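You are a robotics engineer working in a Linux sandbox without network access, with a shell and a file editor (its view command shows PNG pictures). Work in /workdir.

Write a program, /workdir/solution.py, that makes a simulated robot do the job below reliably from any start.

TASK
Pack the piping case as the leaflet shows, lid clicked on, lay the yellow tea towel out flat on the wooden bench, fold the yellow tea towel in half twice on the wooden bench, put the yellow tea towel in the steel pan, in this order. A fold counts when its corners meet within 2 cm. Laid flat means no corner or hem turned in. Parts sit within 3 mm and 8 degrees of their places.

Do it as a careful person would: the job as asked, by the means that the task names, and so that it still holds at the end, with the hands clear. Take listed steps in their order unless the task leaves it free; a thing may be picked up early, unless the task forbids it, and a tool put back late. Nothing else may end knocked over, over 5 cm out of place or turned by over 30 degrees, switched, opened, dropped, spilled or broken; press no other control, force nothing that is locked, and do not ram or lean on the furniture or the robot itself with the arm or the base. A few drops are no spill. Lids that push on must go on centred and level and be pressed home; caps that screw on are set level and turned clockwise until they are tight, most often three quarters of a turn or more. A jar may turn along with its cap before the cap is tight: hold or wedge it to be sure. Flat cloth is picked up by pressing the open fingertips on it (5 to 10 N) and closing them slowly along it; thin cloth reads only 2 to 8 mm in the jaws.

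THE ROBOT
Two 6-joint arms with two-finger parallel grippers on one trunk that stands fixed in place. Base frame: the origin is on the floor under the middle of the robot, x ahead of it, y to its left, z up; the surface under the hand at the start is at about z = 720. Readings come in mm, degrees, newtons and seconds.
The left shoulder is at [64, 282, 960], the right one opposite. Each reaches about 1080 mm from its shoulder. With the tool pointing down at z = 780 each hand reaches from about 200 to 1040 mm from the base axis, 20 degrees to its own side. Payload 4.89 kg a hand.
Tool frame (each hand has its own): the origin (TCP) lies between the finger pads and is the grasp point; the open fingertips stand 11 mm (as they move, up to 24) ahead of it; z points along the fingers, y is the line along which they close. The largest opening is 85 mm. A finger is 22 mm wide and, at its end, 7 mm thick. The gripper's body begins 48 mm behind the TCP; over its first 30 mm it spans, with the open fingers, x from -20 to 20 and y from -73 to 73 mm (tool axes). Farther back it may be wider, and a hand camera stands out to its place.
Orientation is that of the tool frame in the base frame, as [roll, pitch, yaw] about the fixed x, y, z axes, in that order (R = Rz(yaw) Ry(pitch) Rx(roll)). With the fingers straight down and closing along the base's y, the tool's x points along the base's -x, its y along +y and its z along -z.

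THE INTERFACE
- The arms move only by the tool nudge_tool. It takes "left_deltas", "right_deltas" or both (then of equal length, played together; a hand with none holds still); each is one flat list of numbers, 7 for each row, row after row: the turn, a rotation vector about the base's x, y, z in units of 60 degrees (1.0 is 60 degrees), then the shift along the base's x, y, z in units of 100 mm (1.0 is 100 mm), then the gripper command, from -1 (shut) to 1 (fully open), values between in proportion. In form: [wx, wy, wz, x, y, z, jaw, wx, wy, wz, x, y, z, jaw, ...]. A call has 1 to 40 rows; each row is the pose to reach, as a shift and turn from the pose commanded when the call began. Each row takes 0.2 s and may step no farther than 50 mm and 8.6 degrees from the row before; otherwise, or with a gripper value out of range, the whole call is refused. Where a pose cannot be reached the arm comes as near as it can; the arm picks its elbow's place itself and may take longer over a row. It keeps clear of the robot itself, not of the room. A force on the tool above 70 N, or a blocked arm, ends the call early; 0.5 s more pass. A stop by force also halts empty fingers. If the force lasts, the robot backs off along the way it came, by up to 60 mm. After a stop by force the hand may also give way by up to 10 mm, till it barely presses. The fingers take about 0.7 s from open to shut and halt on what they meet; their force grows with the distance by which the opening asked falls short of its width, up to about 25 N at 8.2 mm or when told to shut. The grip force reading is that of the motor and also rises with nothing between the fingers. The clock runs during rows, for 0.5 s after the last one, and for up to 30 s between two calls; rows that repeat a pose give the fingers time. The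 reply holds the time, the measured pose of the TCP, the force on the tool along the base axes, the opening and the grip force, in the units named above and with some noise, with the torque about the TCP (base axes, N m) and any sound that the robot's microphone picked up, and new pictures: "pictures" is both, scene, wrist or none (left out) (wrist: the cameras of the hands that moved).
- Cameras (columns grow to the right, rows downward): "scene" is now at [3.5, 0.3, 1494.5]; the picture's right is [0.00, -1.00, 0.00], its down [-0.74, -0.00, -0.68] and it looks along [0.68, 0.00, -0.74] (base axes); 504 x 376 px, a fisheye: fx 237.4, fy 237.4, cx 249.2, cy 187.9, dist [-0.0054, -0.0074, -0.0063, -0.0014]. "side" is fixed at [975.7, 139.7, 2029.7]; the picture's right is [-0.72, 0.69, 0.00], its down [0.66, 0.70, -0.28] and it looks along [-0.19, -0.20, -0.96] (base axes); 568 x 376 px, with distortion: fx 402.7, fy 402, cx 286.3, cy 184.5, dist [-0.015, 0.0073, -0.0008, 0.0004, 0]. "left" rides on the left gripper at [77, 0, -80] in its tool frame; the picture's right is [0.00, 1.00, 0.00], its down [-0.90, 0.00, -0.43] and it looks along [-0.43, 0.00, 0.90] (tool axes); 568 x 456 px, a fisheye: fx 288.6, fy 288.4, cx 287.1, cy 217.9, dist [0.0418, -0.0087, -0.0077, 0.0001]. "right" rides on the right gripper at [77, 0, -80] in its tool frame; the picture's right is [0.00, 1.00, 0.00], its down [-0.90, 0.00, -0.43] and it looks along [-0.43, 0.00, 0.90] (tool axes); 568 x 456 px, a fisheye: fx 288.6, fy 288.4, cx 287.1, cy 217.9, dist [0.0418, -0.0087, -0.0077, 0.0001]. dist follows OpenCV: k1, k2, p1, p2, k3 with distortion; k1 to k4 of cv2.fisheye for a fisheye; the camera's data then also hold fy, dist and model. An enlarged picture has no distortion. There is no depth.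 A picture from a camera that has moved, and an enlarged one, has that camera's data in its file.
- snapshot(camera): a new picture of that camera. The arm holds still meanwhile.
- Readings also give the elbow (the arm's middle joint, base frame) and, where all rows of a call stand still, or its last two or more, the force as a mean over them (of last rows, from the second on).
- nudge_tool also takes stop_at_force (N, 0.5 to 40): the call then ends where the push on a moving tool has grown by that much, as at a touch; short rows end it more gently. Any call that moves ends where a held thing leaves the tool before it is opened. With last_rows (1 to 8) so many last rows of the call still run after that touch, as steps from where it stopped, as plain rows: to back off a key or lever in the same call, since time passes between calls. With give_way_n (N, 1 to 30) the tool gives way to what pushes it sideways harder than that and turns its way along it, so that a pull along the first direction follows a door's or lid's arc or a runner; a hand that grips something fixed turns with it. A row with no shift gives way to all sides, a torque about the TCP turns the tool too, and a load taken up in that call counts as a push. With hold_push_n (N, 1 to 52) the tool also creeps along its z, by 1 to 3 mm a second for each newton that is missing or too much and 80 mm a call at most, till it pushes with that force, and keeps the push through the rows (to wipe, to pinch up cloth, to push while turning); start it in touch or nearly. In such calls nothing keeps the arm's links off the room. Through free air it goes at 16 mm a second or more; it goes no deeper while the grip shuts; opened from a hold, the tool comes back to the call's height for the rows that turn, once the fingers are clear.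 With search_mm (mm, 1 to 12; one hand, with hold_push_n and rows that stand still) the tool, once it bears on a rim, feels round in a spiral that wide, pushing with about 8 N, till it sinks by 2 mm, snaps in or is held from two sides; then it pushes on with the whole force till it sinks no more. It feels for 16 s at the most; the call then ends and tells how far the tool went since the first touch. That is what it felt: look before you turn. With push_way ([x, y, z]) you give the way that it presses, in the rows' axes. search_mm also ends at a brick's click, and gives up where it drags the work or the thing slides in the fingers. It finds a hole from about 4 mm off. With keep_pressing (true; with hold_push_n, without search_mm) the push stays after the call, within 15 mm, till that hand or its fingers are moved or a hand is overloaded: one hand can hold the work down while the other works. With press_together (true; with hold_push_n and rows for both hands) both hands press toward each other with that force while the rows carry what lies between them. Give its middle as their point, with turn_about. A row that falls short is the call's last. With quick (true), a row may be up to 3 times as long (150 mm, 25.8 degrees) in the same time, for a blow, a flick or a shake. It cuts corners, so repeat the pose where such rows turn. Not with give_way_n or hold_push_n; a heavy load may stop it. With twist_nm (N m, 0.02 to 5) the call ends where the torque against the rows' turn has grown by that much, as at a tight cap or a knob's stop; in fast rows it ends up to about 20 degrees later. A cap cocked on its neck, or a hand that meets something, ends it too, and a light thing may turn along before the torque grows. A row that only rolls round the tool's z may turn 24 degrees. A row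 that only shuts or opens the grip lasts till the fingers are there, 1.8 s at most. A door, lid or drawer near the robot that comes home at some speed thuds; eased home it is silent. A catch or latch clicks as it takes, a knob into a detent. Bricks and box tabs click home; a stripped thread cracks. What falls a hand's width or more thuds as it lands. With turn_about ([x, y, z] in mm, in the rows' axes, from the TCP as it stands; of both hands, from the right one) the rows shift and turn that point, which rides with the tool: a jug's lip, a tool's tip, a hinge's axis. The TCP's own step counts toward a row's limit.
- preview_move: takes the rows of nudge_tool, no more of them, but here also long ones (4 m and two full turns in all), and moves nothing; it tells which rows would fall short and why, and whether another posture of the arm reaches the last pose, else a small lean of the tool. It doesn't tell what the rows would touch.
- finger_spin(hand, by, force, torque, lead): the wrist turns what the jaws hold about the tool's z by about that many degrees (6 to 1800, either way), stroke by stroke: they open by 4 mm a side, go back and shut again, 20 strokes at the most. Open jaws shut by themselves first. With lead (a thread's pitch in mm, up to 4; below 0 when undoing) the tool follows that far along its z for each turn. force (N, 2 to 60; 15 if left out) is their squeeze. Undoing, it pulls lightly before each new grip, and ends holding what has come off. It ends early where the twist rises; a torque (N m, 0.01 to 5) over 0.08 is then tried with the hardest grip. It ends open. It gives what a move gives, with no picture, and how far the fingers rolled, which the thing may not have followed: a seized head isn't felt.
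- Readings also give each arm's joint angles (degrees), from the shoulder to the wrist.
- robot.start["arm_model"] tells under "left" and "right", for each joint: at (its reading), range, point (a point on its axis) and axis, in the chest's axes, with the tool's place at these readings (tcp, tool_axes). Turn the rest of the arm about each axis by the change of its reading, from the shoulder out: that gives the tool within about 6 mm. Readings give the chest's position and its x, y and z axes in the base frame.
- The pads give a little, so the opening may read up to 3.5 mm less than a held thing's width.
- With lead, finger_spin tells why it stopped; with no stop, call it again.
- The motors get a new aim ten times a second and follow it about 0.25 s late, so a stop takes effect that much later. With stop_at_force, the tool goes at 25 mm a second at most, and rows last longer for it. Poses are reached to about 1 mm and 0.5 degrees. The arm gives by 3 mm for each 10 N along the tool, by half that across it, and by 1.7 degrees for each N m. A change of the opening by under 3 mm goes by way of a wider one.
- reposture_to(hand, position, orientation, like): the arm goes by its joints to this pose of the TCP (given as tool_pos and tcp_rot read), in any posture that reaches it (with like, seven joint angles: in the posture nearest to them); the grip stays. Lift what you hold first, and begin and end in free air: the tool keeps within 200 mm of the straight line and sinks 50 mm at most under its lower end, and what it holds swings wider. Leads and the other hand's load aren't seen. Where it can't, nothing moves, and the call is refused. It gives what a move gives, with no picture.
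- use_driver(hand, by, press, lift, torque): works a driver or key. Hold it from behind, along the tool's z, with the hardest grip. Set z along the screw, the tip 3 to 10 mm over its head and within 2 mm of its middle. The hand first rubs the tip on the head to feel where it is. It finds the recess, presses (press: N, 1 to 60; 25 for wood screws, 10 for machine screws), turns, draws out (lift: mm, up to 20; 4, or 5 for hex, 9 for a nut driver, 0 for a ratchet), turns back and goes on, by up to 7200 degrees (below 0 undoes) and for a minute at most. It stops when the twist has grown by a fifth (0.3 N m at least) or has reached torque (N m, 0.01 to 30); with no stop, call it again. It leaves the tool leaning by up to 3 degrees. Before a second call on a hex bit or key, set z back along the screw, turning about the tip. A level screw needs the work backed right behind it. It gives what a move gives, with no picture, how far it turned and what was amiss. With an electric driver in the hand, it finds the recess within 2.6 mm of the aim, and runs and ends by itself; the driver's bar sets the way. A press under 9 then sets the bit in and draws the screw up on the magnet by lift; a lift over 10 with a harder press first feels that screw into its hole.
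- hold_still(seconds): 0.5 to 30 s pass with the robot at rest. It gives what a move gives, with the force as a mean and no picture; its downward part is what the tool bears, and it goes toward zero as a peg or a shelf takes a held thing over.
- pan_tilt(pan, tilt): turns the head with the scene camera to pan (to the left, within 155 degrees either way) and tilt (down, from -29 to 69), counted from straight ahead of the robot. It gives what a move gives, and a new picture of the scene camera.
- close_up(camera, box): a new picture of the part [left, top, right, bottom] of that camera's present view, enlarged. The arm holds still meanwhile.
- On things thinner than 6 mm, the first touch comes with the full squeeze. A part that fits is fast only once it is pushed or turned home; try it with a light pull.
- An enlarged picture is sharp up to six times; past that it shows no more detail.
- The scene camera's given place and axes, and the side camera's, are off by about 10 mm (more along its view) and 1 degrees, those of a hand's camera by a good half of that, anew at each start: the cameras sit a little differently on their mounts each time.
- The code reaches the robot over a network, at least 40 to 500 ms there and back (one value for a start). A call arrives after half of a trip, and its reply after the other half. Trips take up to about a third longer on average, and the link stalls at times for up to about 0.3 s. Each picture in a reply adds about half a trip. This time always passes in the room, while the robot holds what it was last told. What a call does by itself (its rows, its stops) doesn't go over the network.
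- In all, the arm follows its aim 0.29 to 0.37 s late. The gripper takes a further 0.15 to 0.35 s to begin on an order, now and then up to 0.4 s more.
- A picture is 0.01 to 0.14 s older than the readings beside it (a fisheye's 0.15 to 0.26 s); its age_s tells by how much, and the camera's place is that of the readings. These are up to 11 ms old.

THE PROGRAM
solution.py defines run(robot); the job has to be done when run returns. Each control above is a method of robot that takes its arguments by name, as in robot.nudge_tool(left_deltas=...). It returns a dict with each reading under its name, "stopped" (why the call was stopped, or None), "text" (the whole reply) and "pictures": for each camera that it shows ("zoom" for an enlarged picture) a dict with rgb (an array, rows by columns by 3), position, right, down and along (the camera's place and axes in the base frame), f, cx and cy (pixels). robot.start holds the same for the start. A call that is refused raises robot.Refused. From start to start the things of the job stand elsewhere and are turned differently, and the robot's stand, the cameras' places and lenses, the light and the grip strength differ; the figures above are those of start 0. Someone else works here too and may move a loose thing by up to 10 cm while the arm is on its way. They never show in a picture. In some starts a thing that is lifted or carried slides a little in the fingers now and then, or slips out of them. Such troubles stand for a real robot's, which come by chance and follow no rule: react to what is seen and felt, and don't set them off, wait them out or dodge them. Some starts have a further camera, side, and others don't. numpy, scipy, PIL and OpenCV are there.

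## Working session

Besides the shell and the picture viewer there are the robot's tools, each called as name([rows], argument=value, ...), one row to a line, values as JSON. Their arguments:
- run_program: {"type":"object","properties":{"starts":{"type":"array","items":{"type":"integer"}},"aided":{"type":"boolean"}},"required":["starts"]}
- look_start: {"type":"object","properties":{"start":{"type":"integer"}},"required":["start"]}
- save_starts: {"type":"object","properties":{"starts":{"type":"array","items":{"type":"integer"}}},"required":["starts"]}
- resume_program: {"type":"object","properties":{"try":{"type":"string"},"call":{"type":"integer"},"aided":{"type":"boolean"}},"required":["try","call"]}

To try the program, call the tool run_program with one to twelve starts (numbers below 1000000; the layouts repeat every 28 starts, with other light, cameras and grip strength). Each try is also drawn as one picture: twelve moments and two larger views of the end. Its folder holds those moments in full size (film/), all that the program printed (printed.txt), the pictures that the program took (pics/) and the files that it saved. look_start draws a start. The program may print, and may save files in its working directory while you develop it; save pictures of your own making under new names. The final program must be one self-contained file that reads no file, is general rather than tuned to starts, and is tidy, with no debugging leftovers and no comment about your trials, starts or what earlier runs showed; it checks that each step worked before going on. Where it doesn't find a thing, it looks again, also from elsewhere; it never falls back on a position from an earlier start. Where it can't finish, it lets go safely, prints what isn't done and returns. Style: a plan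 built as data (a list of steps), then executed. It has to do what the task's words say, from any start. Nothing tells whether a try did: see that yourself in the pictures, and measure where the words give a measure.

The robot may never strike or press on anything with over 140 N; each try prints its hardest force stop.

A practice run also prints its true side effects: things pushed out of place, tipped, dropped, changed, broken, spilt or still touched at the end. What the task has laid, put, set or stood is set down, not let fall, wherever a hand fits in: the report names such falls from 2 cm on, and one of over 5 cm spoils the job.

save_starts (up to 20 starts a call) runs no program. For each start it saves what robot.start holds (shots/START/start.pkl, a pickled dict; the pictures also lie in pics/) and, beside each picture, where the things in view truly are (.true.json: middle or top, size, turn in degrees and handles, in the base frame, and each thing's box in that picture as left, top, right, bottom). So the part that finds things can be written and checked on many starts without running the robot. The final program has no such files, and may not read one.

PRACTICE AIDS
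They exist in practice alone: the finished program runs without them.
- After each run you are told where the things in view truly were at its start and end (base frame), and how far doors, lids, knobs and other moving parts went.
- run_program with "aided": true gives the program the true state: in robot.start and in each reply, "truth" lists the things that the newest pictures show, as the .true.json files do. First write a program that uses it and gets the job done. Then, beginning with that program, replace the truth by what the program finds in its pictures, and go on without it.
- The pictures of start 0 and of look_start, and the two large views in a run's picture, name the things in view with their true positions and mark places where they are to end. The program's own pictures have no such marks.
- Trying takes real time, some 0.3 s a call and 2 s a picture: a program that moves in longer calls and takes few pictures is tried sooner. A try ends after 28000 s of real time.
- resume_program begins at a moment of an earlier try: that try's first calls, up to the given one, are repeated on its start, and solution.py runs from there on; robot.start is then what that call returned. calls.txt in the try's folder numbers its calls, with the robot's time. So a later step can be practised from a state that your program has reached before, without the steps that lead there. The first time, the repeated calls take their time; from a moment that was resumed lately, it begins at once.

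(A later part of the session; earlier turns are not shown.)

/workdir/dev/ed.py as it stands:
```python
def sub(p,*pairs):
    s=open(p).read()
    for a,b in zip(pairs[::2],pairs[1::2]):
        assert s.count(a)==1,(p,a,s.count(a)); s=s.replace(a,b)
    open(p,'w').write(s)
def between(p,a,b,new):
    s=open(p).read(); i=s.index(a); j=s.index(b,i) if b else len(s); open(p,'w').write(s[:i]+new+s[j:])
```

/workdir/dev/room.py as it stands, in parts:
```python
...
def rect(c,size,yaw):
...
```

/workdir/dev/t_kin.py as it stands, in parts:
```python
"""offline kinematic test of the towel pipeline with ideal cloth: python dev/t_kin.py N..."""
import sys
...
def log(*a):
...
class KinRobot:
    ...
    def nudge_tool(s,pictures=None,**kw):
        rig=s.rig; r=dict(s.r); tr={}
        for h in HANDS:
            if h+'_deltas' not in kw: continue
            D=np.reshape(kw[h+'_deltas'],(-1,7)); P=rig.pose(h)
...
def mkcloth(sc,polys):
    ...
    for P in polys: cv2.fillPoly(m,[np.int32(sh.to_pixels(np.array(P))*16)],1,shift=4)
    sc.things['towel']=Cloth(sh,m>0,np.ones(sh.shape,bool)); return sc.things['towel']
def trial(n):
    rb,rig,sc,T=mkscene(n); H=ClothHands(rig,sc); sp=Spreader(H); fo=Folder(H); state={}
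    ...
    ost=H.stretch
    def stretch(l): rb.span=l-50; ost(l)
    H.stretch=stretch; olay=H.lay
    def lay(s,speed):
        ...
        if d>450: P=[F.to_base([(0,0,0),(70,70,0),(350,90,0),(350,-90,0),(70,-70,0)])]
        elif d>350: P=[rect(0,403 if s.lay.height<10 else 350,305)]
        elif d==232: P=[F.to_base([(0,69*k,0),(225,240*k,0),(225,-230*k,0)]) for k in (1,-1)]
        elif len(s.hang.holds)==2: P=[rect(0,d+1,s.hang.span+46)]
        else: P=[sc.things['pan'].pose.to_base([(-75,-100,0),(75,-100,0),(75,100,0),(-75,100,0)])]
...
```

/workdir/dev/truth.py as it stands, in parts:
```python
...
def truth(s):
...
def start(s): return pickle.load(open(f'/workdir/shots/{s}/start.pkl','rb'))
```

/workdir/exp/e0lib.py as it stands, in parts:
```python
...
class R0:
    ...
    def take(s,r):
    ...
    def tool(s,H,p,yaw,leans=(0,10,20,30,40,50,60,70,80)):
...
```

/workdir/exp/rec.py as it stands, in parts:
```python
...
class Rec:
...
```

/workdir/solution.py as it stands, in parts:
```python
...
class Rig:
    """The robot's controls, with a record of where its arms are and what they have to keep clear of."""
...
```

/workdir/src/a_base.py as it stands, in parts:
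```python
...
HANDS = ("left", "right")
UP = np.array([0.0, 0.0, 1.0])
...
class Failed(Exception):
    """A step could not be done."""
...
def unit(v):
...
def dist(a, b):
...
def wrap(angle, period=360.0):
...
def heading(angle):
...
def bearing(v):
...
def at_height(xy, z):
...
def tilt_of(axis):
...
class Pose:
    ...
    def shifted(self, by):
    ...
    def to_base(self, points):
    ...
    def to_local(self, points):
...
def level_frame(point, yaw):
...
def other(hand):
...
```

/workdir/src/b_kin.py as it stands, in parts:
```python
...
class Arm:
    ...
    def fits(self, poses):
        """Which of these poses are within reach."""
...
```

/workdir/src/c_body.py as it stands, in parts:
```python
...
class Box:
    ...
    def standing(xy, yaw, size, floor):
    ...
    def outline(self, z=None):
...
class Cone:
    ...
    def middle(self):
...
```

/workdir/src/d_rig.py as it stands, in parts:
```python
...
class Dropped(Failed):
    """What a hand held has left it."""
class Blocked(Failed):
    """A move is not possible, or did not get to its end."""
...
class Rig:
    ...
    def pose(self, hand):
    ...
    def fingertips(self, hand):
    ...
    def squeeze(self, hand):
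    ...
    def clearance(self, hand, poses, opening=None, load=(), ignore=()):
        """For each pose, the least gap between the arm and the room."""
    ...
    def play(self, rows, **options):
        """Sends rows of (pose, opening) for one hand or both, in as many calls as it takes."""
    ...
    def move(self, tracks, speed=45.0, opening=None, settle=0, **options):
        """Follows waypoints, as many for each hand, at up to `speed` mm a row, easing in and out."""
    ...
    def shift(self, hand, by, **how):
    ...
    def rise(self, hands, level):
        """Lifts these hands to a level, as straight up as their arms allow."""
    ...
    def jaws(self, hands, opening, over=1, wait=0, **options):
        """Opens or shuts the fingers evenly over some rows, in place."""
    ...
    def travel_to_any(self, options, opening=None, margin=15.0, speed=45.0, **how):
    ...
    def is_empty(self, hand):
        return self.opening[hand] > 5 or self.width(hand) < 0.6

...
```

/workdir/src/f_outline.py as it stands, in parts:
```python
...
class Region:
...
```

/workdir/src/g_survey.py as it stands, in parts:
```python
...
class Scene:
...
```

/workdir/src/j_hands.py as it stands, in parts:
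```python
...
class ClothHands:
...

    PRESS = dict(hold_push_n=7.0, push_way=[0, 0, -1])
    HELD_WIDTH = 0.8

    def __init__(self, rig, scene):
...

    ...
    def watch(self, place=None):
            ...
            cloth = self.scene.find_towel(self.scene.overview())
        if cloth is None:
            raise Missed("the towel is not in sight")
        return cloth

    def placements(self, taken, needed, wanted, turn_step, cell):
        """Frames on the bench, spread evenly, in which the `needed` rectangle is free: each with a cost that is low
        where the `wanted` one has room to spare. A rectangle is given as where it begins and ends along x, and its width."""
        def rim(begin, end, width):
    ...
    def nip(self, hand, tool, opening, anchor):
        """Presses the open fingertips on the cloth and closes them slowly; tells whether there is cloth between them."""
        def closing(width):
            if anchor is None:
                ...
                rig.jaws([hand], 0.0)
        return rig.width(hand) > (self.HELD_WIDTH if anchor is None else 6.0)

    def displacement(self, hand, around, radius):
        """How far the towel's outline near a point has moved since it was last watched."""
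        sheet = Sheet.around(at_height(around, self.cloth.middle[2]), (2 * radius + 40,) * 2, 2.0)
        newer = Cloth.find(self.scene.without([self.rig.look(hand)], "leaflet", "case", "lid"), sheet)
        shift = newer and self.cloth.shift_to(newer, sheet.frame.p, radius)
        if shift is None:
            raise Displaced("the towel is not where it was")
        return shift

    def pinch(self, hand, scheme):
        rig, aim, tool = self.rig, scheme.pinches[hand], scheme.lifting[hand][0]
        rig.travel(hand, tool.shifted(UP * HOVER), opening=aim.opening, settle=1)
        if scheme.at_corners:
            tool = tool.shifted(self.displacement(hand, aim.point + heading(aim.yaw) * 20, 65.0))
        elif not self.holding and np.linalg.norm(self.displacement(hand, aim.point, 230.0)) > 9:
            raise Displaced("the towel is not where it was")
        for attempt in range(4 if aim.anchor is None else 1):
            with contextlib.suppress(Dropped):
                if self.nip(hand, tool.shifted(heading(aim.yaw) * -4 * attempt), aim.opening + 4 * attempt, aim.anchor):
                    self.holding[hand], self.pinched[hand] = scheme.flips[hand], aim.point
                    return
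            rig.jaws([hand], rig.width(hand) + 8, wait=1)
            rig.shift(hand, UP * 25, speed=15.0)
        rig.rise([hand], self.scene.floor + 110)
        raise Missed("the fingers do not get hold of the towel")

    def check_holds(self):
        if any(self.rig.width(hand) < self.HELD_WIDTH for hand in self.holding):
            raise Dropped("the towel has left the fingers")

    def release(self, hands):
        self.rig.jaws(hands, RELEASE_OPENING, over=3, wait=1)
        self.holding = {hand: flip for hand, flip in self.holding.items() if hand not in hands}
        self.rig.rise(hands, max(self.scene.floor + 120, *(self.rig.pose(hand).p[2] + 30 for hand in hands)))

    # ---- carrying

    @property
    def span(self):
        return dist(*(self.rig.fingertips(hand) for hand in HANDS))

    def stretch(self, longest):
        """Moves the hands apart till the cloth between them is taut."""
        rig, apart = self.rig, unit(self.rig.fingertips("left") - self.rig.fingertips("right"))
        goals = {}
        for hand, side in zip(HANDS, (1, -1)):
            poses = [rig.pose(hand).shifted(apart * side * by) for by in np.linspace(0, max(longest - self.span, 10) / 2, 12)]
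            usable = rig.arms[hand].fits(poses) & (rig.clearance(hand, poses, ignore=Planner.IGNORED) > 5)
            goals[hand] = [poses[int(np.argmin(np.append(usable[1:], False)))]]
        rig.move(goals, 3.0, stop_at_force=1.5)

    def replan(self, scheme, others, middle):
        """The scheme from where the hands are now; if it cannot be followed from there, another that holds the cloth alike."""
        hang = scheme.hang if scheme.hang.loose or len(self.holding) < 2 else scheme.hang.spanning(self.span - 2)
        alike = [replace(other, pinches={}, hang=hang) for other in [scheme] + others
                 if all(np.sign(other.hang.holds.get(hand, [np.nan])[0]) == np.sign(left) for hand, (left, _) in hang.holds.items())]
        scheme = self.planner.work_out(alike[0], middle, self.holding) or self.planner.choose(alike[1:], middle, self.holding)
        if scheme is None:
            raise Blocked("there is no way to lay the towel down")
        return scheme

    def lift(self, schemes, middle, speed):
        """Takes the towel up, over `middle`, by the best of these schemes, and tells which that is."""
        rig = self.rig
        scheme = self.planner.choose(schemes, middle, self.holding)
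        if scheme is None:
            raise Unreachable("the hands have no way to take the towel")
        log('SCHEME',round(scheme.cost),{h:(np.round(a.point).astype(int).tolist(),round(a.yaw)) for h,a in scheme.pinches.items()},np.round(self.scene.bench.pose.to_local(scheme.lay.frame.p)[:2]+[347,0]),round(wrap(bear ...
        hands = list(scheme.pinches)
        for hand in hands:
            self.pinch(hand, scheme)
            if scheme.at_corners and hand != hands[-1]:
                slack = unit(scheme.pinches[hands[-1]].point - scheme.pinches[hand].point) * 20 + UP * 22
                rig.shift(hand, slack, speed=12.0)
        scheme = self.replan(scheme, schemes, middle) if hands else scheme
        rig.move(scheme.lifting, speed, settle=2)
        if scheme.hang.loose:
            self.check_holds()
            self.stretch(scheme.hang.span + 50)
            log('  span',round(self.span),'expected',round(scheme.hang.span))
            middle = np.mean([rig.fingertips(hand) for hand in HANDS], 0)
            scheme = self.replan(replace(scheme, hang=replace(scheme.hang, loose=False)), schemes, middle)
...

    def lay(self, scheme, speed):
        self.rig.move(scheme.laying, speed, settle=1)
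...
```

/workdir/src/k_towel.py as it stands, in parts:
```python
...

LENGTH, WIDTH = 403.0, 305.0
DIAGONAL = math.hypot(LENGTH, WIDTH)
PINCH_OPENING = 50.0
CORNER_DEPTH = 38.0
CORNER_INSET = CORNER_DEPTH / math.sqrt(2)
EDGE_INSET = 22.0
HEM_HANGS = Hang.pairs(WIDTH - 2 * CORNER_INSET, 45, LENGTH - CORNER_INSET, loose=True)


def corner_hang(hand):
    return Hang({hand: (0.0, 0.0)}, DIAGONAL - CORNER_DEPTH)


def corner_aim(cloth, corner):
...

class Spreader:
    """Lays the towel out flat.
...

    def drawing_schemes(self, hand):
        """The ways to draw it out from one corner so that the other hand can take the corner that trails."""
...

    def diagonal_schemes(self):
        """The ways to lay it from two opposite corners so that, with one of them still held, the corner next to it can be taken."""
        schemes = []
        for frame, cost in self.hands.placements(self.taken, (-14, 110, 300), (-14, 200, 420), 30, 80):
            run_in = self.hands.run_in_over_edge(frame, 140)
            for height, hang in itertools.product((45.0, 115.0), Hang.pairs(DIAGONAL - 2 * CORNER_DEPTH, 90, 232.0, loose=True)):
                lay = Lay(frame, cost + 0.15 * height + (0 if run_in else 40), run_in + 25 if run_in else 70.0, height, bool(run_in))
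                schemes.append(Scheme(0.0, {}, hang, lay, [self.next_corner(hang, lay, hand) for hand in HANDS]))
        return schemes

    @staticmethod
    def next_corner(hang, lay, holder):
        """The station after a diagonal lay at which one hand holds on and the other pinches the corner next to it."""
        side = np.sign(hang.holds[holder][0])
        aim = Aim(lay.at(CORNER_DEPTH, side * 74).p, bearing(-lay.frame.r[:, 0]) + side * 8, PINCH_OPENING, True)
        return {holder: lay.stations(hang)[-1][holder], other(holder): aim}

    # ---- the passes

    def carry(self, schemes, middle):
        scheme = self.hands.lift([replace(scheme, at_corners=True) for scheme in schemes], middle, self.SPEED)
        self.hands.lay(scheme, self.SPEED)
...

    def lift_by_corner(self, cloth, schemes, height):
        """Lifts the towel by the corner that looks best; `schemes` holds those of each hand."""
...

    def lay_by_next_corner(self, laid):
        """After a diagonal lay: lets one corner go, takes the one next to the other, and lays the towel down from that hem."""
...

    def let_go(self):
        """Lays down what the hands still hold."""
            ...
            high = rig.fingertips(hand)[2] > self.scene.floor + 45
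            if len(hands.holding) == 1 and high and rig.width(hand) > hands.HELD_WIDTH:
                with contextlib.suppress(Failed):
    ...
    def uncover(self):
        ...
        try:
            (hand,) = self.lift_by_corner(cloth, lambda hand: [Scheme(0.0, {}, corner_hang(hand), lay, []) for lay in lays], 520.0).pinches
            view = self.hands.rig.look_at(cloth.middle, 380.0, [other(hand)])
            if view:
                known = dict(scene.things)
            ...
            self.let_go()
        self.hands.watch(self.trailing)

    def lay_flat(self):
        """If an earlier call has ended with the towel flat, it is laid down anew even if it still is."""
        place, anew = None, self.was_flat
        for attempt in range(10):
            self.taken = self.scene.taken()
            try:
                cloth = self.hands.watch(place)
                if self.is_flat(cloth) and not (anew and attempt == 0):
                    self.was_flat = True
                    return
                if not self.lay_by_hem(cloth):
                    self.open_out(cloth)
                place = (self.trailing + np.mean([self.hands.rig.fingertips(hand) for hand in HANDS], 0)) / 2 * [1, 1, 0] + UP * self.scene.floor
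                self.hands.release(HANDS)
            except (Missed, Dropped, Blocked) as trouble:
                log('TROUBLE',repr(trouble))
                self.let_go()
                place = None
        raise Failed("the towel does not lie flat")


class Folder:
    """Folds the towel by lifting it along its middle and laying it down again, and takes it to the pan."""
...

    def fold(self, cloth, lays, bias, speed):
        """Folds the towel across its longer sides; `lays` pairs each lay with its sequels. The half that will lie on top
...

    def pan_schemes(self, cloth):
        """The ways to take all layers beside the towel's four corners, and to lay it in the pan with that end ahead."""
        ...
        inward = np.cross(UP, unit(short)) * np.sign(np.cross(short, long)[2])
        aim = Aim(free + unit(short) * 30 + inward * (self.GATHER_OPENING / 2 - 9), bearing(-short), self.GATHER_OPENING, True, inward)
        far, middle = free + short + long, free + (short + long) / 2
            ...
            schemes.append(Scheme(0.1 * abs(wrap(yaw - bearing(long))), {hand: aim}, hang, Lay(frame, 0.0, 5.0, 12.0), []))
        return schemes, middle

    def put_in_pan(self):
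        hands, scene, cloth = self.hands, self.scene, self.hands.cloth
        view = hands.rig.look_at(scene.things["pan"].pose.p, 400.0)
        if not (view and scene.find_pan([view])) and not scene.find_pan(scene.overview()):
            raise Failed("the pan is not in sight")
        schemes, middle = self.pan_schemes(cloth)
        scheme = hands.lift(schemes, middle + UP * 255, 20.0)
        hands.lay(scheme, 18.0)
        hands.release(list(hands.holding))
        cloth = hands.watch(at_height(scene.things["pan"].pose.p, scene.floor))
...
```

```bash
cd /workdir && cat > /tmp/e.py <<'E'
exec(open('dev/ed.py').read())
sub('src/d_rig.py'," or self.width(hand) < 0.6","")
p='src/j_hands.py'
sub(p,'''    HELD_WIDTH = 0.8
''','''    STROKE = dict(hold_push_n=3.5, push_way=[0, 0, -1])
''',
'''        if cloth is None:
            raise Missed("the towel is not in sight")
        return cloth
''','''        if cloth is None:
            raise Missed("the towel is not in sight")
        if self.scene.is_closed:
            self.scene.find_pan(views, 0.7, self.scene.things["pan"].pose.p)
            self.scene.follow_closed_case(views)
        return cloth
''',
'''        """Presses the open fingertips on the cloth and closes them slowly; tells whether there is cloth between them."""
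''','''        """Presses the open fingertips on the cloth and closes them slowly; tells how thick the cloth between them is."""
''',
'''        return rig.width(hand) > (self.HELD_WIDTH if anchor is None else 6.0)
''','''        return rig.width(hand)

    def smooth_out(self, hand, opening, creep=np.zeros(3)):
        """Opens the fingers while they bear on the cloth, which spreads the ridge that they have made."""
        rig = self.rig
        with contextlib.suppress(Dropped):
            rig.move({hand: [rig.pose(hand).shifted(UP * -14)]}, 3.0, stop_at_force=2.5)
            rig.play({hand: [(rig.pose(hand).shifted(creep * share), opening * share) for share in np.linspace(0, 1.2, 10).clip(0, 1)]},
                     **self.STROKE)
        rig.jaws([hand], opening)

    def drag(self, start, by):
        """Presses shut fingertips on the cloth and slides it along the bench."""
        rig, ways = self.rig, []
        for hand, swing in itertools.product(HANDS, (0, 45, -45)):
            yaw = bearing(start - rig.arms[hand].base) + swing
            cost, tracks, _ = self.planner.best_way([{hand: Aim(point, yaw, 0.0, True)} for point in (start, start + by)], {hand: 0})
            if tracks:
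                ways.append((cost + 0.1 * abs(swing) + 12 * rig.is_parked(hand), hand, tracks[hand][0]))
        ways = [(hand, tool.shifted(UP * 45)) for _, hand, tool in sorted(ways, key=lambda way: way[0])]
        hand = rig.travel_to_any(ways, 12.0, margin=5.0, ignore=("towel",))
        if hand is None:
            raise Unreachable("no hand can get at the towel's corner")
        rig.move({hand: [rig.pose(hand).shifted(UP * -33)]}, 20.0, 0.0)
        rig.move({hand: [rig.pose(hand).shifted(UP * -22)]}, 4.0, stop_at_force=2.5)
        shares = np.concatenate([[0, 0], np.linspace(0, 1, 3 + int(np.linalg.norm(by) / 6)), [1]])
        rig.play({hand: [(rig.pose(hand).shifted(by * share), 0.0) for share in shares]}, **self.STROKE)
        rig.shift(hand, UP * 25, speed=15.0)
        rig.move({hand: [rig.pose(hand).shifted(UP * 35)]}, opening=12.0)
''')
between(p,"        for attempt in range(4 if aim.anchor","    # ---- carrying",'''        for attempt in range(4 if aim.anchor is None else 1):
            opening = aim.opening + 4 * attempt
            with contextlib.suppress(Dropped):
                width = self.nip(hand, tool.shifted(heading(aim.yaw) * -5 * attempt), opening, aim.anchor)
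                log('  PINCH',hand,attempt,width,rig.squeeze(hand))
                if width > (aim.thickness if attempt < 3 else HELD_WIDTH):
                    self.holding[hand], self.pinched[hand] = scheme.flips[hand], aim.point
                    return
            if rig.width(hand) > HELD_WIDTH and aim.anchor is None:
                self.smooth_out(hand, opening)
            rig.jaws([hand], rig.width(hand) + 8, wait=1)
            rig.shift(hand, UP * 25, speed=15.0)
        rig.rise([hand], self.scene.floor + 110)
        raise Missed("the fingers do not get hold of the towel")

    def check_holds(self):
        if any(self.rig.width(hand) < HELD_WIDTH for hand in self.holding):
            raise Dropped("the towel has left the fingers")

    def release(self, hands, smoothing=False):
        """Lets go; with `smoothing`, the corners that have come down on the free bench are spread out."""
        rig = self.rig
        for hand in hands if smoothing else ():
            aim = Aim.of(rig.pose(hand), self.holding[hand])
            if aim.point[2] < self.scene.floor + 22 and self.scene.taken().plan_distance(aim.point + heading(aim.yaw) * 15) > 22:
                self.smooth_out(hand, RELEASE_OPENING, heading(aim.yaw) * 15)
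        rig.jaws(hands, RELEASE_OPENING, over=3, wait=1)
        self.holding = {hand: flip for hand, flip in self.holding.items() if hand not in hands}
        rig.rise(hands, max(self.scene.floor + 120, *(rig.pose(hand).p[2] + 30 for hand in hands)))

''')
between(p,"    def stretch(self","    def lay(self",'''    def stretch(self, longest):
        """Moves the hands apart till the cloth between them is taut."""
        rig, apart = self.rig, unit(self.rig.fingertips("left") - self.rig.fingertips("right"))
        goals = {}
        for hand, side in zip(HANDS, (1, -1)):
            poses = [rig.pose(hand).shifted(apart * side * by) for by in np.linspace(0, max(longest - self.span, 10) / 2, 12)]
            usable = rig.arms[hand].fits(poses) & (rig.clearance(hand, poses, ignore=Planner.IGNORED) > 12)
            goals[hand] = [poses[int(np.argmin(np.append(usable[1:], False)))]]
        rig.move(goals, 2.5, stop_at_force=1.5)

    def replan(self, schemes, middle, taut):
        """The first of the schemes from where the hands are now, or else the best of the others that holds the cloth alike.
        Once the cloth is taut, its span tells which of them fit it."""
        sides = {hand: np.sign(left) for hand, (left, _) in schemes[0].hang.holds.items()}
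        alike = [replace(scheme, pinches={}) for scheme in schemes
                 if sides == {hand: np.sign(left) for hand, (left, _) in scheme.hang.holds.items()}]
        span = self.span if taut and len(sides) == 2 else schemes[0].hang.span
        least = min(abs(scheme.hang.span - span) for scheme in alike)
        alike = [replace(scheme, hang=scheme.hang.spanning(self.span - 2)) if taut and len(sides) == 2 else scheme
                 for scheme in alike if abs(scheme.hang.span - span) < least + 1]
        scheme = abs(schemes[0].hang.span - span) < least + 1 and self.planner.work_out(alike[0], middle, self.holding)
        scheme = scheme or self.planner.choose(alike, middle, self.holding)
        if scheme is None:
            raise Blocked("there is no way to lay the towel down")
        return scheme

    def lift(self, schemes, middle, speed, spares=()):
        """Takes the towel up, over `middle`, by the best of these schemes, and tells which that is.
        The `spares` are for the case that it turns out to hang otherwise than thought."""
        rig = self.rig
        scheme = self.planner.choose(schemes, middle, self.holding)
        if scheme is None:
            raise Unreachable("the hands have no way to take the towel")
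        log('SCHEME',round(scheme.cost),{h:(np.round(a.point).astype(int).tolist(),round(a.yaw)) for h,a in scheme.pinches.items()},np.round(self.scene.bench.pose.to_local(scheme.lay.frame.p)[:2]+[347,0]),round(wrap(bearing(scheme.lay.frame.r[:,0])-self.scene.bench.yaw)),'edge' if scheme.lay.over_edge else '',scheme.lay.height,round(scheme.hang.span),{h[0]:[round(tilt_of(-q.r[:,2])) for q in scheme.lifting[h]+scheme.laying[h]] for h in scheme.lifting})
        for hand in scheme.pinches:
            self.pinch(hand, scheme)
        if scheme.pinches:
            scheme = self.replan([scheme, *schemes], middle, not scheme.hang.loose)
        rig.move(scheme.lifting, speed, settle=2)
        if scheme.hang.loose:
            self.check_holds()
            self.stretch(max(other.hang.span for other in [scheme, *spares]) + 18)
            log('  span',round(self.span),'expected',round(scheme.hang.span))
            scheme = self.replan([scheme, *schemes, *spares], np.mean([rig.fingertips(hand) for hand in HANDS], 0), True)
            rig.move(scheme.lifting, speed, settle=1)
        self.check_holds()
        return scheme

''')
p='src/k_towel.py'
between(p,"LENGTH, WIDTH =","def corner_hang",'''LENGTH, WIDTH = 403.0, 305.0
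DIAGONAL = math.hypot(LENGTH, WIDTH)
PINCH_OPENING = 48.0
CORNER_DEPTH = 37.0
HEM_INSET = 37.0
EDGE_INSET = 22.0


def hem_hangs(hem):
    return Hang.pairs(hem - 2 * HEM_INSET, 45, LENGTH + WIDTH - hem - HEM_INSET, loose=True)


''')
between(p,"class Spreader:","    def drawing_schemes",'''def side_lengths(corners):
    return np.linalg.norm(corners - np.roll(corners, -1, 0), axis=1)


def long_side_first(corners):
    sides = side_lengths(corners)
    return np.roll(corners, int(sides[::2].sum() < sides[1::2].sum()), 0)


def pulls_to_rectangle(corners):
    """For each corner, the way to where the other three would have it if the towel lay flat."""
    model = np.array([0, LENGTH, LENGTH + WIDTH * 1j, WIDTH * 1j])
    seen, pulls = corners[:, 0] + corners[:, 1] * 1j, []
    for k in range(4):
        others, ideal = np.delete(seen, k), np.delete(model, k)
        turned = np.vdot(ideal - ideal.mean(), others - others.mean())
        pulls.append(others.mean() + (model[k] - ideal.mean()) * turned / abs(turned) - seen[k])
    return np.column_stack([np.real(pulls), np.imag(pulls), np.zeros(4)])


class Spreader:
    """Lays the towel out flat.

    Hung from one corner and drawn out, it shows the opposite corner; laid down from these two, it shows the other two.
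    Laid down from the ends of a hem it comes out nearly flat, and the waves that are left are pulled out by the corners.
    """

    SPEED = 36.0

    def __init__(self, hands):
        self.hands, self.scene = hands, hands.scene
        self.taken = self.last_lay = None
        self.was_flat = False

    # ---- where it can be laid

    def hem_schemes(self, hem):
        """The ways to lay it from the ends of a hem of this length: wholly on the free bench, where it can be folded,
        or, as a step on the way, with at least the half that trails there."""
        hands, depth, schemes = self.hands, LENGTH + WIDTH - hem, []
        for frame, cost in hands.placements(self.taken, (0, depth, hem), (0, depth, hem), 7.5, 45):
            run_in = hands.run_in_over_edge(frame, hem)
            lay = Lay(frame, 2 * cost + (0 if run_in else 30), run_in or 30.0, 7.0, bool(run_in))
            sequels = fold_pinches(lay.at(depth / 2, turned=90 * (hem == LENGTH)), WIDTH)
            schemes += [Scheme(0.0, {}, hang, lay, sequels) for hang in hem_hangs(hem)]
        surcharge = 400 if self.last_lay and self.last_lay.height > 10 else 130
        for frame, cost in hands.placements(self.taken, (-25, 0.6 * depth, hem - 30), (-25, 0.6 * depth, hem), 22.5, 70):
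            run_in = hands.run_in_over_edge(frame, hem)
            lay = Lay(frame, cost + surcharge, run_in or 45.0, 20.0, bool(run_in))
            schemes += [Scheme(0.0, {}, hang, lay, []) for hang in hem_hangs(hem)]
        return hands.planner.rank(schemes)

    def schemes_for_hem(self, schemes, right, left, holder=None):
        """These schemes for the hem between two corners, or between a corner and the fingertips of a hand that holds on."""
        outward, found = bearing(left.point - right.point) - 90, []
        for scheme in schemes:
            ends = {hand: left if side > 0 else right for hand, (side, _) in scheme.hang.holds.items()}
            swing = abs(wrap(bearing(scheme.lay.frame.r[:, 0]) - outward))
            if swing < 125 and (holder is None or isinstance(ends.pop(holder), Aim)):
                found.append(replace(scheme, cost=0.2 * swing + 30 * sum(corner.flaw for corner in ends.values()),
                                     pinches={hand: corner_aim(self.hands.cloth, corner) for hand, corner in ends.items()}))
        return found

''')
between(p,"    def diagonal_schemes","    def lift_by_corner",'''    def diagonal_schemes(self):
        """The ways to lay it from two opposite corners so that, with one of them still held, the other hand can take another."""
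        schemes, (holder,) = [], self.hands.holding
        for frame, cost in self.hands.placements(self.taken, (-14, 110, 300), (-14, 200, 420), 30, 80):
            run_in = self.hands.run_in_over_edge(frame, 140)
            outward = abs(wrap(bearing(-frame.r[:, 0]) - self.scene.bench.yaw))
            cost += (0 if run_in else 40) if VARIANT else 0.6 * outward
            for height, hang in itertools.product((45.0, 120.0), Hang.pairs(DIAGONAL - 2 * CORNER_DEPTH, 90, 232.0, loose=True)):
                lay = Lay(frame, cost + 0.15 * height, run_in + 25 if run_in else 70.0, height, bool(run_in))
                aim = Aim(lay.at(CORNER_DEPTH, np.sign(hang.holds[holder][0]) * 74).p, bearing(-frame.r[:, 0]), PINCH_OPENING, True)
                schemes.append(Scheme(0.0, {}, hang, lay, [{holder: lay.stations(hang)[-1][holder], other(holder): aim}]))
        return schemes

    # ---- the passes

    def carry(self, schemes, middle, spares=()):
        scheme = self.hands.lift([replace(scheme, at_corners=True) for scheme in schemes], middle, self.SPEED, spares)
        self.hands.lay(scheme, self.SPEED)
        return scheme

''')
between(p,"    def lay_by_next_corner","    def let_go",'''    def lay_by_next_corner(self, laid, holder):
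        """After a diagonal lay: one hand holds on, the other takes the corner of the upper flap, and they lay the towel down."""
        hands = self.hands
        hands.release([other(holder)])
        held, cloth = Aim.of(hands.rig.pose(holder), hands.holding[holder]), hands.watch(laid.lay.at(50).p)
        corners = [corner for corner in cloth.corners() if dist(corner.point, laid.lay.frame.p) < 190 and corner.flaw < 3
                   and heading(corner.yaw) @ laid.lay.frame.r[:, 0] < -0.4]
        log('NEXT',holder,[(np.round(laid.lay.frame.to_local(c.point)[:2]).astype(int).tolist(),round(c.flaw,1),round(dist(c.point,held.point)),round(1000*cloth.edge_on_top(c),1)) for c in corners])
        schemes = {hem: self.hem_schemes(hem) for hem in (WIDTH, LENGTH)}
        for corner in sorted(corners, key=lambda corner: corner.flaw - 500 * min(cloth.edge_on_top(corner), 0.006)):
            hems = sorted(schemes, key=lambda hem: abs(hem - 32 - dist(corner.point, held.point)))
            ends = (corner, held) if laid.hang.holds[holder][0] < 0 else (held, corner)
            with contextlib.suppress(Unreachable):
                return self.carry(self.schemes_for_hem(schemes[hems[0]], *ends, holder),
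                                  at_height((corner.point + held.point) / 2, self.scene.floor + 280), schemes[hems[1]])
        raise Missed("no further corner of the towel is to be had")

    def open_out(self, cloth):
        hands, drawn = self.hands, self.lift_by_corner(cloth, self.drawing_schemes, 300.0)
        hands.lay(drawn, self.SPEED)
        for _ in range(2):
            (first,) = hands.holding
            laid = self.lay_by_diagonal(drawn)
            if laid.hang.span > DIAGONAL - 2 * CORNER_DEPTH - 60:
                return self.lay_by_next_corner(laid, first)
            hands.release([first])
            drawn = self.carry(self.drawing_schemes(other(first)), at_height(laid.lay.at(150).p, self.scene.floor + 330))
        raise Missed("the hands do not find opposite corners of the towel")

    def lay_by_hem(self, cloth):
        """Lays the towel down from the ends of one of its hems; None if it shows none that the hands can take."""
        corners = [corner for corner in cloth.corners() if corner.flaw < 2.0 and self.scene.on_bench(4)(corner.point)]
        log('HEMS',[(np.round(c.point[:2]).astype(int).tolist(),round(c.yaw),round(c.flaw,1)) for c in cloth.corners()])
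        laying, schemes = functools.cache(self.hem_schemes), []
        for (right, left), hem in itertools.product(itertools.permutations(corners, 2), (WIDTH, LENGTH)):
            outward, missing = bearing(left.point - right.point) - 90, hem - dist(right.point, left.point)
            if -15 < missing < 50 and max(abs(wrap(right.yaw - outward + 45)), abs(wrap(left.yaw - outward - 45))) < 28 \\
                    and np.abs(cloth.plan_distance(np.linspace(right.point, left.point, 9))).max() < 30:
                schemes += [replace(scheme, cost=scheme.cost + 1.5 * abs(missing)) for scheme in self.schemes_for_hem(laying(hem), right, left)]
        with contextlib.suppress(Unreachable):
            return schemes and self.carry(schemes, at_height(cloth.middle, self.scene.floor + 230), laying(LENGTH) + laying(WIDTH))
        return None

    def pull_flat(self, cloth):
        """Pulls the waves out of a towel that lies nearly flat; tells whether it lies flat on the free bench then."""
        records = []
        while True:
            frame = long_side_first(cloth.quadrangle())
            ways = [unit(unit(frame[k] - frame[k - 1]) + unit(frame[k] - frame[k - 3])) for k in range(4)]
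            corners = np.array([cloth.outline[np.argmax(cloth.outline @ way)] + 1.5 * way for way in ways])
            pulls, rim = pulls_to_rectangle(corners), np.vstack([np.linspace(a, b, 16) for a, b in zip(frame, np.roll(frame, -1, 0))])
            needs = [np.linalg.norm(pull) if pull @ way > -0.3 * np.linalg.norm(pull) else 0.0 for pull, way in zip(pulls, ways)]
            records.append(sum(needs))
            blunt, wavy, room = cloth.plan_distance(frame).max(), np.abs(cloth.plan_distance(rim)).max(), self.taken.plan_distance(rim).min()
            log('FLAT?',np.round(side_lengths(corners)),'needs',np.round(needs),'blunt',round(blunt),'wavy',round(wavy),'area',round(cloth.area/LENGTH/WIDTH,3),'room',round(room),round(cloth.sure.mean(),3))
            if cloth.area < 0.76 * LENGTH * WIDTH or blunt > 32 or max(needs) > 75 or room < -8:
                return False
            stalled = len(records) > 12 or min(records[-3:]) > min(records[:-3], default=np.inf) - 3
            if max(needs) < 6 or stalled:
                return max(needs) < 11 and blunt < 8 and wavy < 13
            k = int(np.argmax(needs))
            try:
                self.hands.drag(at_height(corners[k] - ways[k] * 27, self.scene.floor + 1), pulls[k] + unit(pulls[k]) * 1.5)
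            except Unreachable:
                records += records[-1:] * 3
            cloth = self.hands.watch()

''')
sub(p,"rig.width(hand) > hands.HELD_WIDTH","rig.width(hand) > HELD_WIDTH",
'''            (hand,) = self.lift_by_corner(cloth, lambda hand: [Scheme(0.0, {}, corner_hang(hand), lay, []) for lay in lays], 520.0).pinches
            view = self.hands.rig.look_at(cloth.middle, 380.0, [other(hand)])
''','''            self.lift_by_corner(cloth, lambda hand: [Scheme(0.0, {}, corner_hang(hand), lay, []) for lay in lays], 520.0)
            view = self.hands.rig.look_at(cloth.middle, 380.0, [hand for hand in HANDS if hand not in self.hands.holding])
''',"        self.hands.watch(self.trailing)\n","        self.hands.watch(scene.bench.pose.to_base([-110, 0, 0]))\n")
between(p,"    def lay_flat","class Folder",'''    def lay_flat(self):
        """If an earlier call has ended with the towel flat, it is laid down anew even if it still is."""
        place, anew, self.last_lay = None, self.was_flat, None
        for _ in range(12):
            try:
                cloth, self.taken = self.hands.watch(place), self.scene.taken()
                if not anew and self.pull_flat(cloth):
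                    self.was_flat = True
                    return
                scheme, anew = self.lay_by_hem(self.hands.cloth) or self.open_out(self.hands.cloth), False
                self.hands.release(HANDS, smoothing=True)
                self.last_lay, place = scheme.lay, scheme.lay.at(scheme.hang.drop / 2 + 20).p
            except (Missed, Dropped, Blocked) as trouble:
                log('TROUBLE',repr(trouble))
                self.let_go()
                place = None
        raise Failed("the towel does not lie flat")


''')
between(p,"    def fold(self","    def pan_schemes",'''    def fold_schemes(self, cloth, lays, bias):
        """The ways to fold the towel across its longer sides; `lays` pairs each lay with its sequels. The half that will lie on top
        is taken `bias` mm short, as it gains as much in the laying. Loose layers are pinched farther from their edge."""
        corners, layered, schemes = long_side_first(cloth.quadrangle()), self.hems_side is not None, []
        ends = np.array([corners[:2].mean(0), corners[2:].mean(0)])
        ends += [way * (EDGE_INSET + 10 * (layered and way @ self.hems_side < 0)) for way in map(unit, ends[::-1] - ends)]
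        drop = side_lengths(corners)[::2].sum() / 4 - 2
        for yaw in bearing(ends[0] - ends[1]) + np.array([90, -90]):
            frame = level_frame(ends.mean(0) - heading(yaw) * bias - UP, yaw)
            for hang, (lay, sequels) in itertools.product(Hang.pairs(dist(*ends), 90, drop), lays):
                swing = abs(wrap(bearing(lay.frame.r[:, 0]) - yaw))
                pinches = {hand: replace(aim, thickness=3.2 if layered else HELD_WIDTH)
                           for hand, aim in hang.station(frame, PINCH_OPENING, True).items()}
                if swing < 130:
                    schemes.append(Scheme(0.25 * swing + 0.04 * dist(lay.frame.p, frame.p), pinches, hang, lay, sequels))
        return schemes, ends.mean(0) + UP * (drop + 25)

    def lift(self, schemes_for, speed):
        """Takes the towel up; if it has been moved since it was watched, it is watched again."""
        for _ in range(2):
            with contextlib.suppress(Displaced):
                return self.hands.lift(*schemes_for(self.hands.cloth), speed)
            self.hands.watch()
        return self.hands.lift(*schemes_for(self.hands.cloth), speed)

    def fold(self, lays, bias, speed):
        scheme = self.lift(lambda cloth: self.fold_schemes(cloth, lays, bias), speed)
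        self.hands.lay(scheme, speed)
        self.hands.release(HANDS)
        return scheme

    def check_fold(self, place, halved, across):
        """Layers that do not meet make the outline longer by half of what they miss, and wider by all of it."""
        corners = self.hands.watch(place).quadrangle()
        sides = np.sort(side_lengths(corners))
        log('FOLD?',np.round(sides),np.round(self.hands.cloth.plan_distance(corners),1))
        if np.hypot(2 * np.abs(sides[:2] - halved).max(), np.abs(sides[2:] - across).max()) > 200:
            raise Missed("the towel's corners do not meet")

    def fold_once(self):
        hands, lays, self.hems_side = self.hands, [], None
        for frame, cost in hands.placements(self.scene.taken(), (-16, self.HALF + 8, WIDTH + 8), (-30, self.HALF + 15, WIDTH + 30), 15, 70):
            lay = Lay(frame, cost, 14.0, 6.0)
            lays.append((lay, fold_pinches(lay.at(self.HALF / 2, turned=90), self.HALF - 10)))
        lay = self.fold(lays, 0.0, 26.0).lay
        self.hems_side = -lay.frame.r[:, 0]
        self.check_fold(lay.at(self.HALF / 2).p, self.HALF, WIDTH)

    def fold_twice(self):
        hands, lays = self.hands, []
        carriers = [hand for hand in HANDS if np.isfinite(hands.planner.estimate([{hand: Aim(self.scene.things["pan"].pose.p, 0.0)}]))]
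        for frame, cost in hands.placements(self.scene.taken(), (-8, self.QUARTER + 8, self.HALF + 50), (0, self.QUARTER + 30, self.HALF + 110), 15, 50):
            run_in = hands.run_in_over_edge(frame, self.HALF)
            cost += 0.5 * abs(wrap(bearing(frame.r[:, 0]) - self.scene.bench.yaw)) if run_in else 220
            lay = Lay(frame, cost, run_in or 25.0, 11.0, bool(run_in))
            lays.append((lay, [{hand: Aim(lay.at(30).p, bearing(frame.r[:, 0]), self.GATHER_OPENING, True)} for hand in carriers]))
        scheme = self.fold(lays, 5.0, 18.0)
        with_hems = max(HANDS, key=lambda hand: hands.pinched[hand] @ self.hems_side)
        self.corners_side = scheme.lay.frame.r @ [-1, np.sign(scheme.hang.holds[with_hems][0]), 0]
        self.check_fold(scheme.lay.at(self.QUARTER / 2).p, self.QUARTER, self.HALF)

''')
sub(p,"self.GATHER_OPENING, True, inward)","self.GATHER_OPENING, True, inward, 6.0)",
"        return schemes, middle\n","        return schemes, middle + UP * 255\n",
"        hands, scene, cloth = self.hands, self.scene, self.hands.cloth\n        view","        hands, scene = self.hands, self.scene\n        view",
'''        schemes, middle = self.pan_schemes(cloth)
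        scheme = hands.lift(schemes, middle + UP * 255, 20.0)
        hands.lay(scheme, 18.0)
''','''        hands.lay(self.lift(self.pan_schemes, 20.0), 18.0)
''')
sub('dev/t_kin.py',"OUT=[]\n","OUT=[]\nVARIANT=int('-B' in sys.argv)\n",
"Cloth(sh,m>0,np.ones(sh.shape,bool))","Cloth(sh,m>0,np.ones(sh.shape,bool),[])",
"def trial(n):","Cloth.roughness=lambda *a:1.0\nCloth.edge_on_top=lambda s,c:0.006*((c.point[1]>s.middle[1])==('-L' in sys.argv))\ndef trial(n):",
"    for h in HANDS:\n        Q=rig.resting_pose(h)","    for nm,sd in (('fl',1),('fr',-1)): sc.things[nm]=Box.standing(sc.bench.pose.to_base([0,sd*1005,0]),yaw,(855,800,50),720)\n    for h in HANDS:\n        Q=rig.resting_pose(h)",
"def stretch(l): rb.span=l-50; ost(l)","def stretch(l): rb.span=429 if l>440 else (329 if H.span>290 else 231); ost(l)",
"elif d>350: P=[rect(0,403 if s.lay.height<10 else 350,305)]","elif d>350: P=[rect(0,403 if s.lay.height<10 else 290,305)]\n        elif d==268: P=[rect(0,305 if s.lay.height<10 else 220,403)]",
"elif len(s.hang.holds)==2: P=[rect(0,d+1,s.hang.span+46)]","elif len(s.hang.holds)==2: P=[rect(0,d+1,305 if d>180 else 200)]")
E
python /tmp/e.py && cat dev/kinall.sh && python dev/t_kin.py 13 -v | grep -v "^  plan" | cut -c1-220
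```

```text
#!/bin/bash
# usage: kinall.sh N...
export OMP_NUM_THREADS=1 OPENBLAS_NUM_THREADS=1
cd /workdir; printf '%s\n' "$@" | xargs -P2 -n1 python dev/t_kin.py 2>&1 | cut -c1-420 | sort -n
== lay_flat
FLAT? [125. 131. 196. 198.] needs [235. 201. 205. 149.] blunt 28 wavy 28 area 0.279 room -7 1.0
HEMS [([889, -127], -15, 5.4), ([907, -2], 37, 0.3), ([783, 16], 90, 4.9)]
CORNERS [([907, -2], 37, 0.3), ([783, 16], 90, 4.9), ([889, -127], -15, 5.4)]
SCHEME 35 {'right': ([878, -24, 721], 37)} [126.  88.] -90  130.0 0 {'r': [0, 0, 0, 0, 0, 0, 0, 0, 0, 0, 0, 0, 0, 0]}
  PINCH right 0 7.0 25.0
ENDS [([-2, -1], 0.3)]
SCHEME 7 {'left': ([598, -87, 721], 90)} [222. -16.] -180  45.0 431 {'r': [0, 0, 0, 0, 0, 0, 0, 0, 0, 0, 0], 'l': [0, 0, 0, 0, 0, 0, 0, 0, 0, 0, 0]}
  PINCH left 0 7.0 25.0
  span 426 expected 431
NEXT right [([-1, 69], 0.2, 259, np.float64(6.0)), ([-1, -69], 0.2, 354, np.float64(0.0))]
SCHEME 28 {'left': ([659, -220, 721], -8)} [22. 24.] 0 edge 7.0 231 {'r': [0, 0, 0, 0, 0, 0, 0, 0, 0, 0, 0], 'l': [0, 0, 12, 0, 0, 0, 0, 0, 0, 0, 0]}
  PINCH left 0 7.0 25.0
  span 231 expected 231
FLAT? [405. 309. 405. 308.] needs [0. 0. 0. 0.] blunt 4 wavy 4 area 1.017 room 21 1.0
== fold_once
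SCHEME 32 {'right': ([696, -248, 721], 270), 'left': ([696, 16, 721], 90)} [238. -32.] -180  6.0 264 {'l': [0, 0, 0, 0, 0, 0, 0, 0, 0, 0], 'r': [0, 0, 0, 0, 0, 0, 0, 0, 0, 0]}
  PINCH right 0 7.0 25.0
  PINCH left 0 7.0 25.0
FOLD? [204. 204. 308. 308.] [ 4.2 -0.6  3.4  3.4]
== fold_twice
SCHEME 98 {'left': ([679, -167, 721], 0), 'right': ([529, -167, 721], -180)} [ 54. -24.] 0 edge 11.0 150 {'l': [10, 12, 12, 12, 12, 12, 12, 12, 12, 12, 12, 12, 0], 'r': [10, 12, 12, 12, 0, 0, 0, 0, 0, 0, 0, 0, 0]}
  PINCH left 0 7.0 25.0
  PINCH right 0 7.0 25.0
FOLD? [156. 156. 202. 202.] [ 4.2  3.4  3.4 -0.6]
== put_in_pan
SCHEME 9 {'right': ([555, -85, 722], -180)} [ 235. -444.] 53  12.0 0 {'r': [0, 0, 0, 0, 0, 0, 0, 0, 0, 0, 0, 0]}
  PINCH right 0 7.0 25.0
PAN? [[76.0, -101.0], [76.0, 101.0], [-76.0, 101.0], [-76.0, -101.0]]
13 OK cpu29 move244 gap30 clear17 costs ['35', '7', '28', '32', '98', '9'] []
```

```bash
cd /workdir && cat > dev/kinall.sh <<'E'
#!/bin/bash
# usage: [OPT=-L] kinall.sh N...
export OMP_NUM_THREADS=1 OPENBLAS_NUM_THREADS=1
cd /workdir; printf '%s\n' "$@" | xargs -P2 -n1 python dev/t_kin.py $OPT 2>&1 | tr -d "'," | cut -c1-260 | sort -n
E
cat > exp/full.py <<'E'
import os,re
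START=int(re.search(r'start(\d+)',os.getcwd()).group(1)) if 'start' in os.getcwd() else 0
VARIANT=START%2
CAP=2500
class TimeUp(BaseException): pass
def tlog(robot,what):
    t=robot.truth.get('yellow tea towel')
    if t:
        C=np.array(t['own_corners']); D=cdist(C,C)
        log('TRUTH',what,'open',t['lies_open'],'top',t['top_z'],'corners',C.astype(int).tolist(),'d01,32,03,12,02,13',np.round([D[0,1],D[3,2],D[0,3],D[1,2],D[0,2],D[1,3]]).astype(int).tolist())
_run=run
def run(robot):
    import traceback
    robot=Rec(robot); ow=ClothHands.watch; ol=Rig.look; log('VARIANT',VARIANT,os.getcwd())
    def watch(self,place=None):
        robot.tag='watch'; c=ow(self,place); tlog(robot,'watch'); robot.tag=''; return c
    def look(self,camera):
        if time.time()-robot.t0>CAP: raise TimeUp()
        return ol(self,camera)
    ClothHands.watch=watch; Rig.look=look
    try: _run(robot)
    except TimeUp: log('TIMEUP'); print('TIMEUP')
    except Exception: log(traceback.format_exc()); print('CRASH')
E
timeout 570 dev/kinall.sh $(seq 0 27)
```

```text
(no output)
```

```bash
cd /workdir && pkill -f t_kin; ls -lt --time-style=full-iso /tmp/kin*.txt | head -28 | awk '{print $7,$9}' | cut -c1-8,19- | tr '\n' ' '; for n in $(seq 0 27); do f=/tmp/kin$n.txt; if [ $f -nt exp/full.py ]; then echo "$n: $(grep -E '^(SCHEME|TROUBLE|==|PAN|!!)' $f | awk '{if($1=="SCHEME")printf "%s ",$2; else if($1=="==") printf "| "; else printf "%s ", substr($0,1,50)}' | cut -c1-230)"; fi; done
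```

```text
03:55:37 /tmp/kin25.txt 03:55:29 /tmp/kin26.txt 03:55:14 /tmp/kin24.txt 03:54:57 /tmp/kin23.txt 03:54:46 /tmp/kin21.txt 03:54:31 /tmp/kin22.txt 03:54:19 /tmp/kin19.txt 03:54:16 /tmp/kin20.txt 03:53:51 /tmp/kin18.txt 03:53:48 /tmp/kin17.txt 03:53:25 /tmp/kin16.txt 03:53:21 /tmp/kin15.txt 03:52:59 /tmp/kin14.txt 03:52:51 /tmp/kin13.txt 03:52:33 /tmp/kin12.txt 03:52:22 /tmp/kin7.txt 03:52:09 /tmp/kin11.txt 03:51:40 /tmp/kin10.txt 03:51:15 /tmp/kin9.txt 03:50:38 /tmp/kin8.txt 03:50:15 /tmp/kin6.txt 03:49:52 /tmp/kin2.txt 03:49:43 /tmp/kin5.txt 03:49:14 /tmp/kin4.txt 03:48:51 /tmp/kin3.txt 03:48:26 /tmp/kin1.txt 03:48:25 /tmp/kin0.txt 01:56:32 /tmp/kin27.txt 0: | 46 49 28 | 30 | 102 | 9 PAN? [[76.0, -101.0], [76.0, 100.0], [-76.0, 100.0 
1: | 51 17 62 | 32 | 104 | 10 PAN? [[76.0, -101.0], [76.0, 100.0], [-76.0, 101.0 
2: | 57 272 TROUBLE Missed('no further corner of the towel is  0 59 TROUBLE Unreachable('the hands have no way to take 2 57 272 TROUBLE Missed('no further corner of the towel is  0 59 TROUBLE Unreachable('the hands have no way to tak
3: | 73 60 29 | 30 | 106 | 10 PAN? [[75.0, -101.0], [75.0, 102.0], [-75.0, 101.0 
4: | 34 68 90 | 46 | 123 | 14 PAN? [[77.0, -101.0], [76.0, 101.0], [-77.0, 101.0 
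5: | 35 28 18 | 32 | 103 | 10 PAN? [[76.0, -102.0], [76.0, 101.0], [-76.0, 102.0 
6: | 5 15 32 | 31 | 98 | 8 PAN? [[75.0, -101.0], [76.0, 101.0], [-75.0, 101.0 
7: | 66 TROUBLE Unreachable('the hands have no way to take 16 64 TROUBLE Unreachable('the hands have no way to take 20 64 TROUBLE Unreachable('the hands have no way to take 20 64 TROUBLE Unreachable('the hands have no way to take 20 
8: | 64 50 85 | 32 | 105 | 10 PAN? [[77.0, -100.0], [75.0, 102.0], [-77.0, 100.0 
9: | 47 82 93 133 | 40 | 323 | 7 PAN? [[76.0, -102.0], [77.0, 101.0], [-76.0, 102.0 
10: | 47 48 47 | 30 | 103 | 11 PAN? [[76.0, -100.0], [76.0, 100.0], [-76.0, 100.0 
11: | 15 9 30 | 31 | 97 | 8 PAN? [[76.0, -101.0], [76.0, 101.0], [-76.0, 101.0 
12: | 96 37 18 | 32 | 106 | 8 PAN? [[76.0, -101.0], [77.0, 100.0], [-76.0, 101.0 
13: | 35 7 28 | 32 | 98 | 9 PAN? [[76.0, -101.0], [76.0, 101.0], [-76.0, 101.0 
14: | 59 37 151 | 32 | 109 | 7 PAN? [[76.0, -102.0], [76.0, 100.0], [-76.0, 102.0 
15: | 56 27 30 | 22 | 35 | 10 PAN? [[76.0, -100.0], [76.0, 101.0], [-76.0, 100.0 
16: | 77 38 54 | 65 | 35 | 13 PAN? [[75.0, -101.0], [77.0, 100.0], [-75.0, 101.0 
17: | 61 109 54 | 30 | 100 | 10 PAN? [[76.0, -100.0], [76.0, 102.0], [-76.0, 100.0 
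18: | 31 43 46 | 31 | 103 | 8 PAN? [[75.0, -100.0], [76.0, 101.0], [-75.0, 100.0 
19: | 26 24 34 | 32 | 100 | 9 PAN? [[77.0, -101.0], [76.0, 101.0], [-77.0, 101.0 
20: | 37 49 113 | 30 | 103 | 8 PAN? [[75.0, -100.0], [75.0, 100.0], [-76.0, 100.0 
21: | 26 99 381 189 | 116 | 96 | 55 PAN? [[-76.0, -100.0], [77.0, -101.0], [75.0, 100. 
22: | TROUBLE Unreachable('no corner of the towel is wit TROUBLE Unreachable('no corner of the towel is wit TROUBLE Unreachable('no corner of the towel is wit TROUBLE Unreachable('no corner of the towel is wit TROUBLE Unreachable('no 
23: | 52 44 88 | 30 | 112 | 9 PAN? [[76.0, -101.0], [76.0, 101.0], [-76.0, 101.0 
24: | 46 20 23 | 32 | 103 | 8 PAN? [[76.0, -102.0], [77.0, 100.0], [-76.0, 102.0 
25: | 27 30 93 119 | 32 | 100 | 8 PAN? [[76.0, -100.0], [76.0, 101.0], [-76.0, 100.0 
26: | 78 180 372 | 
```

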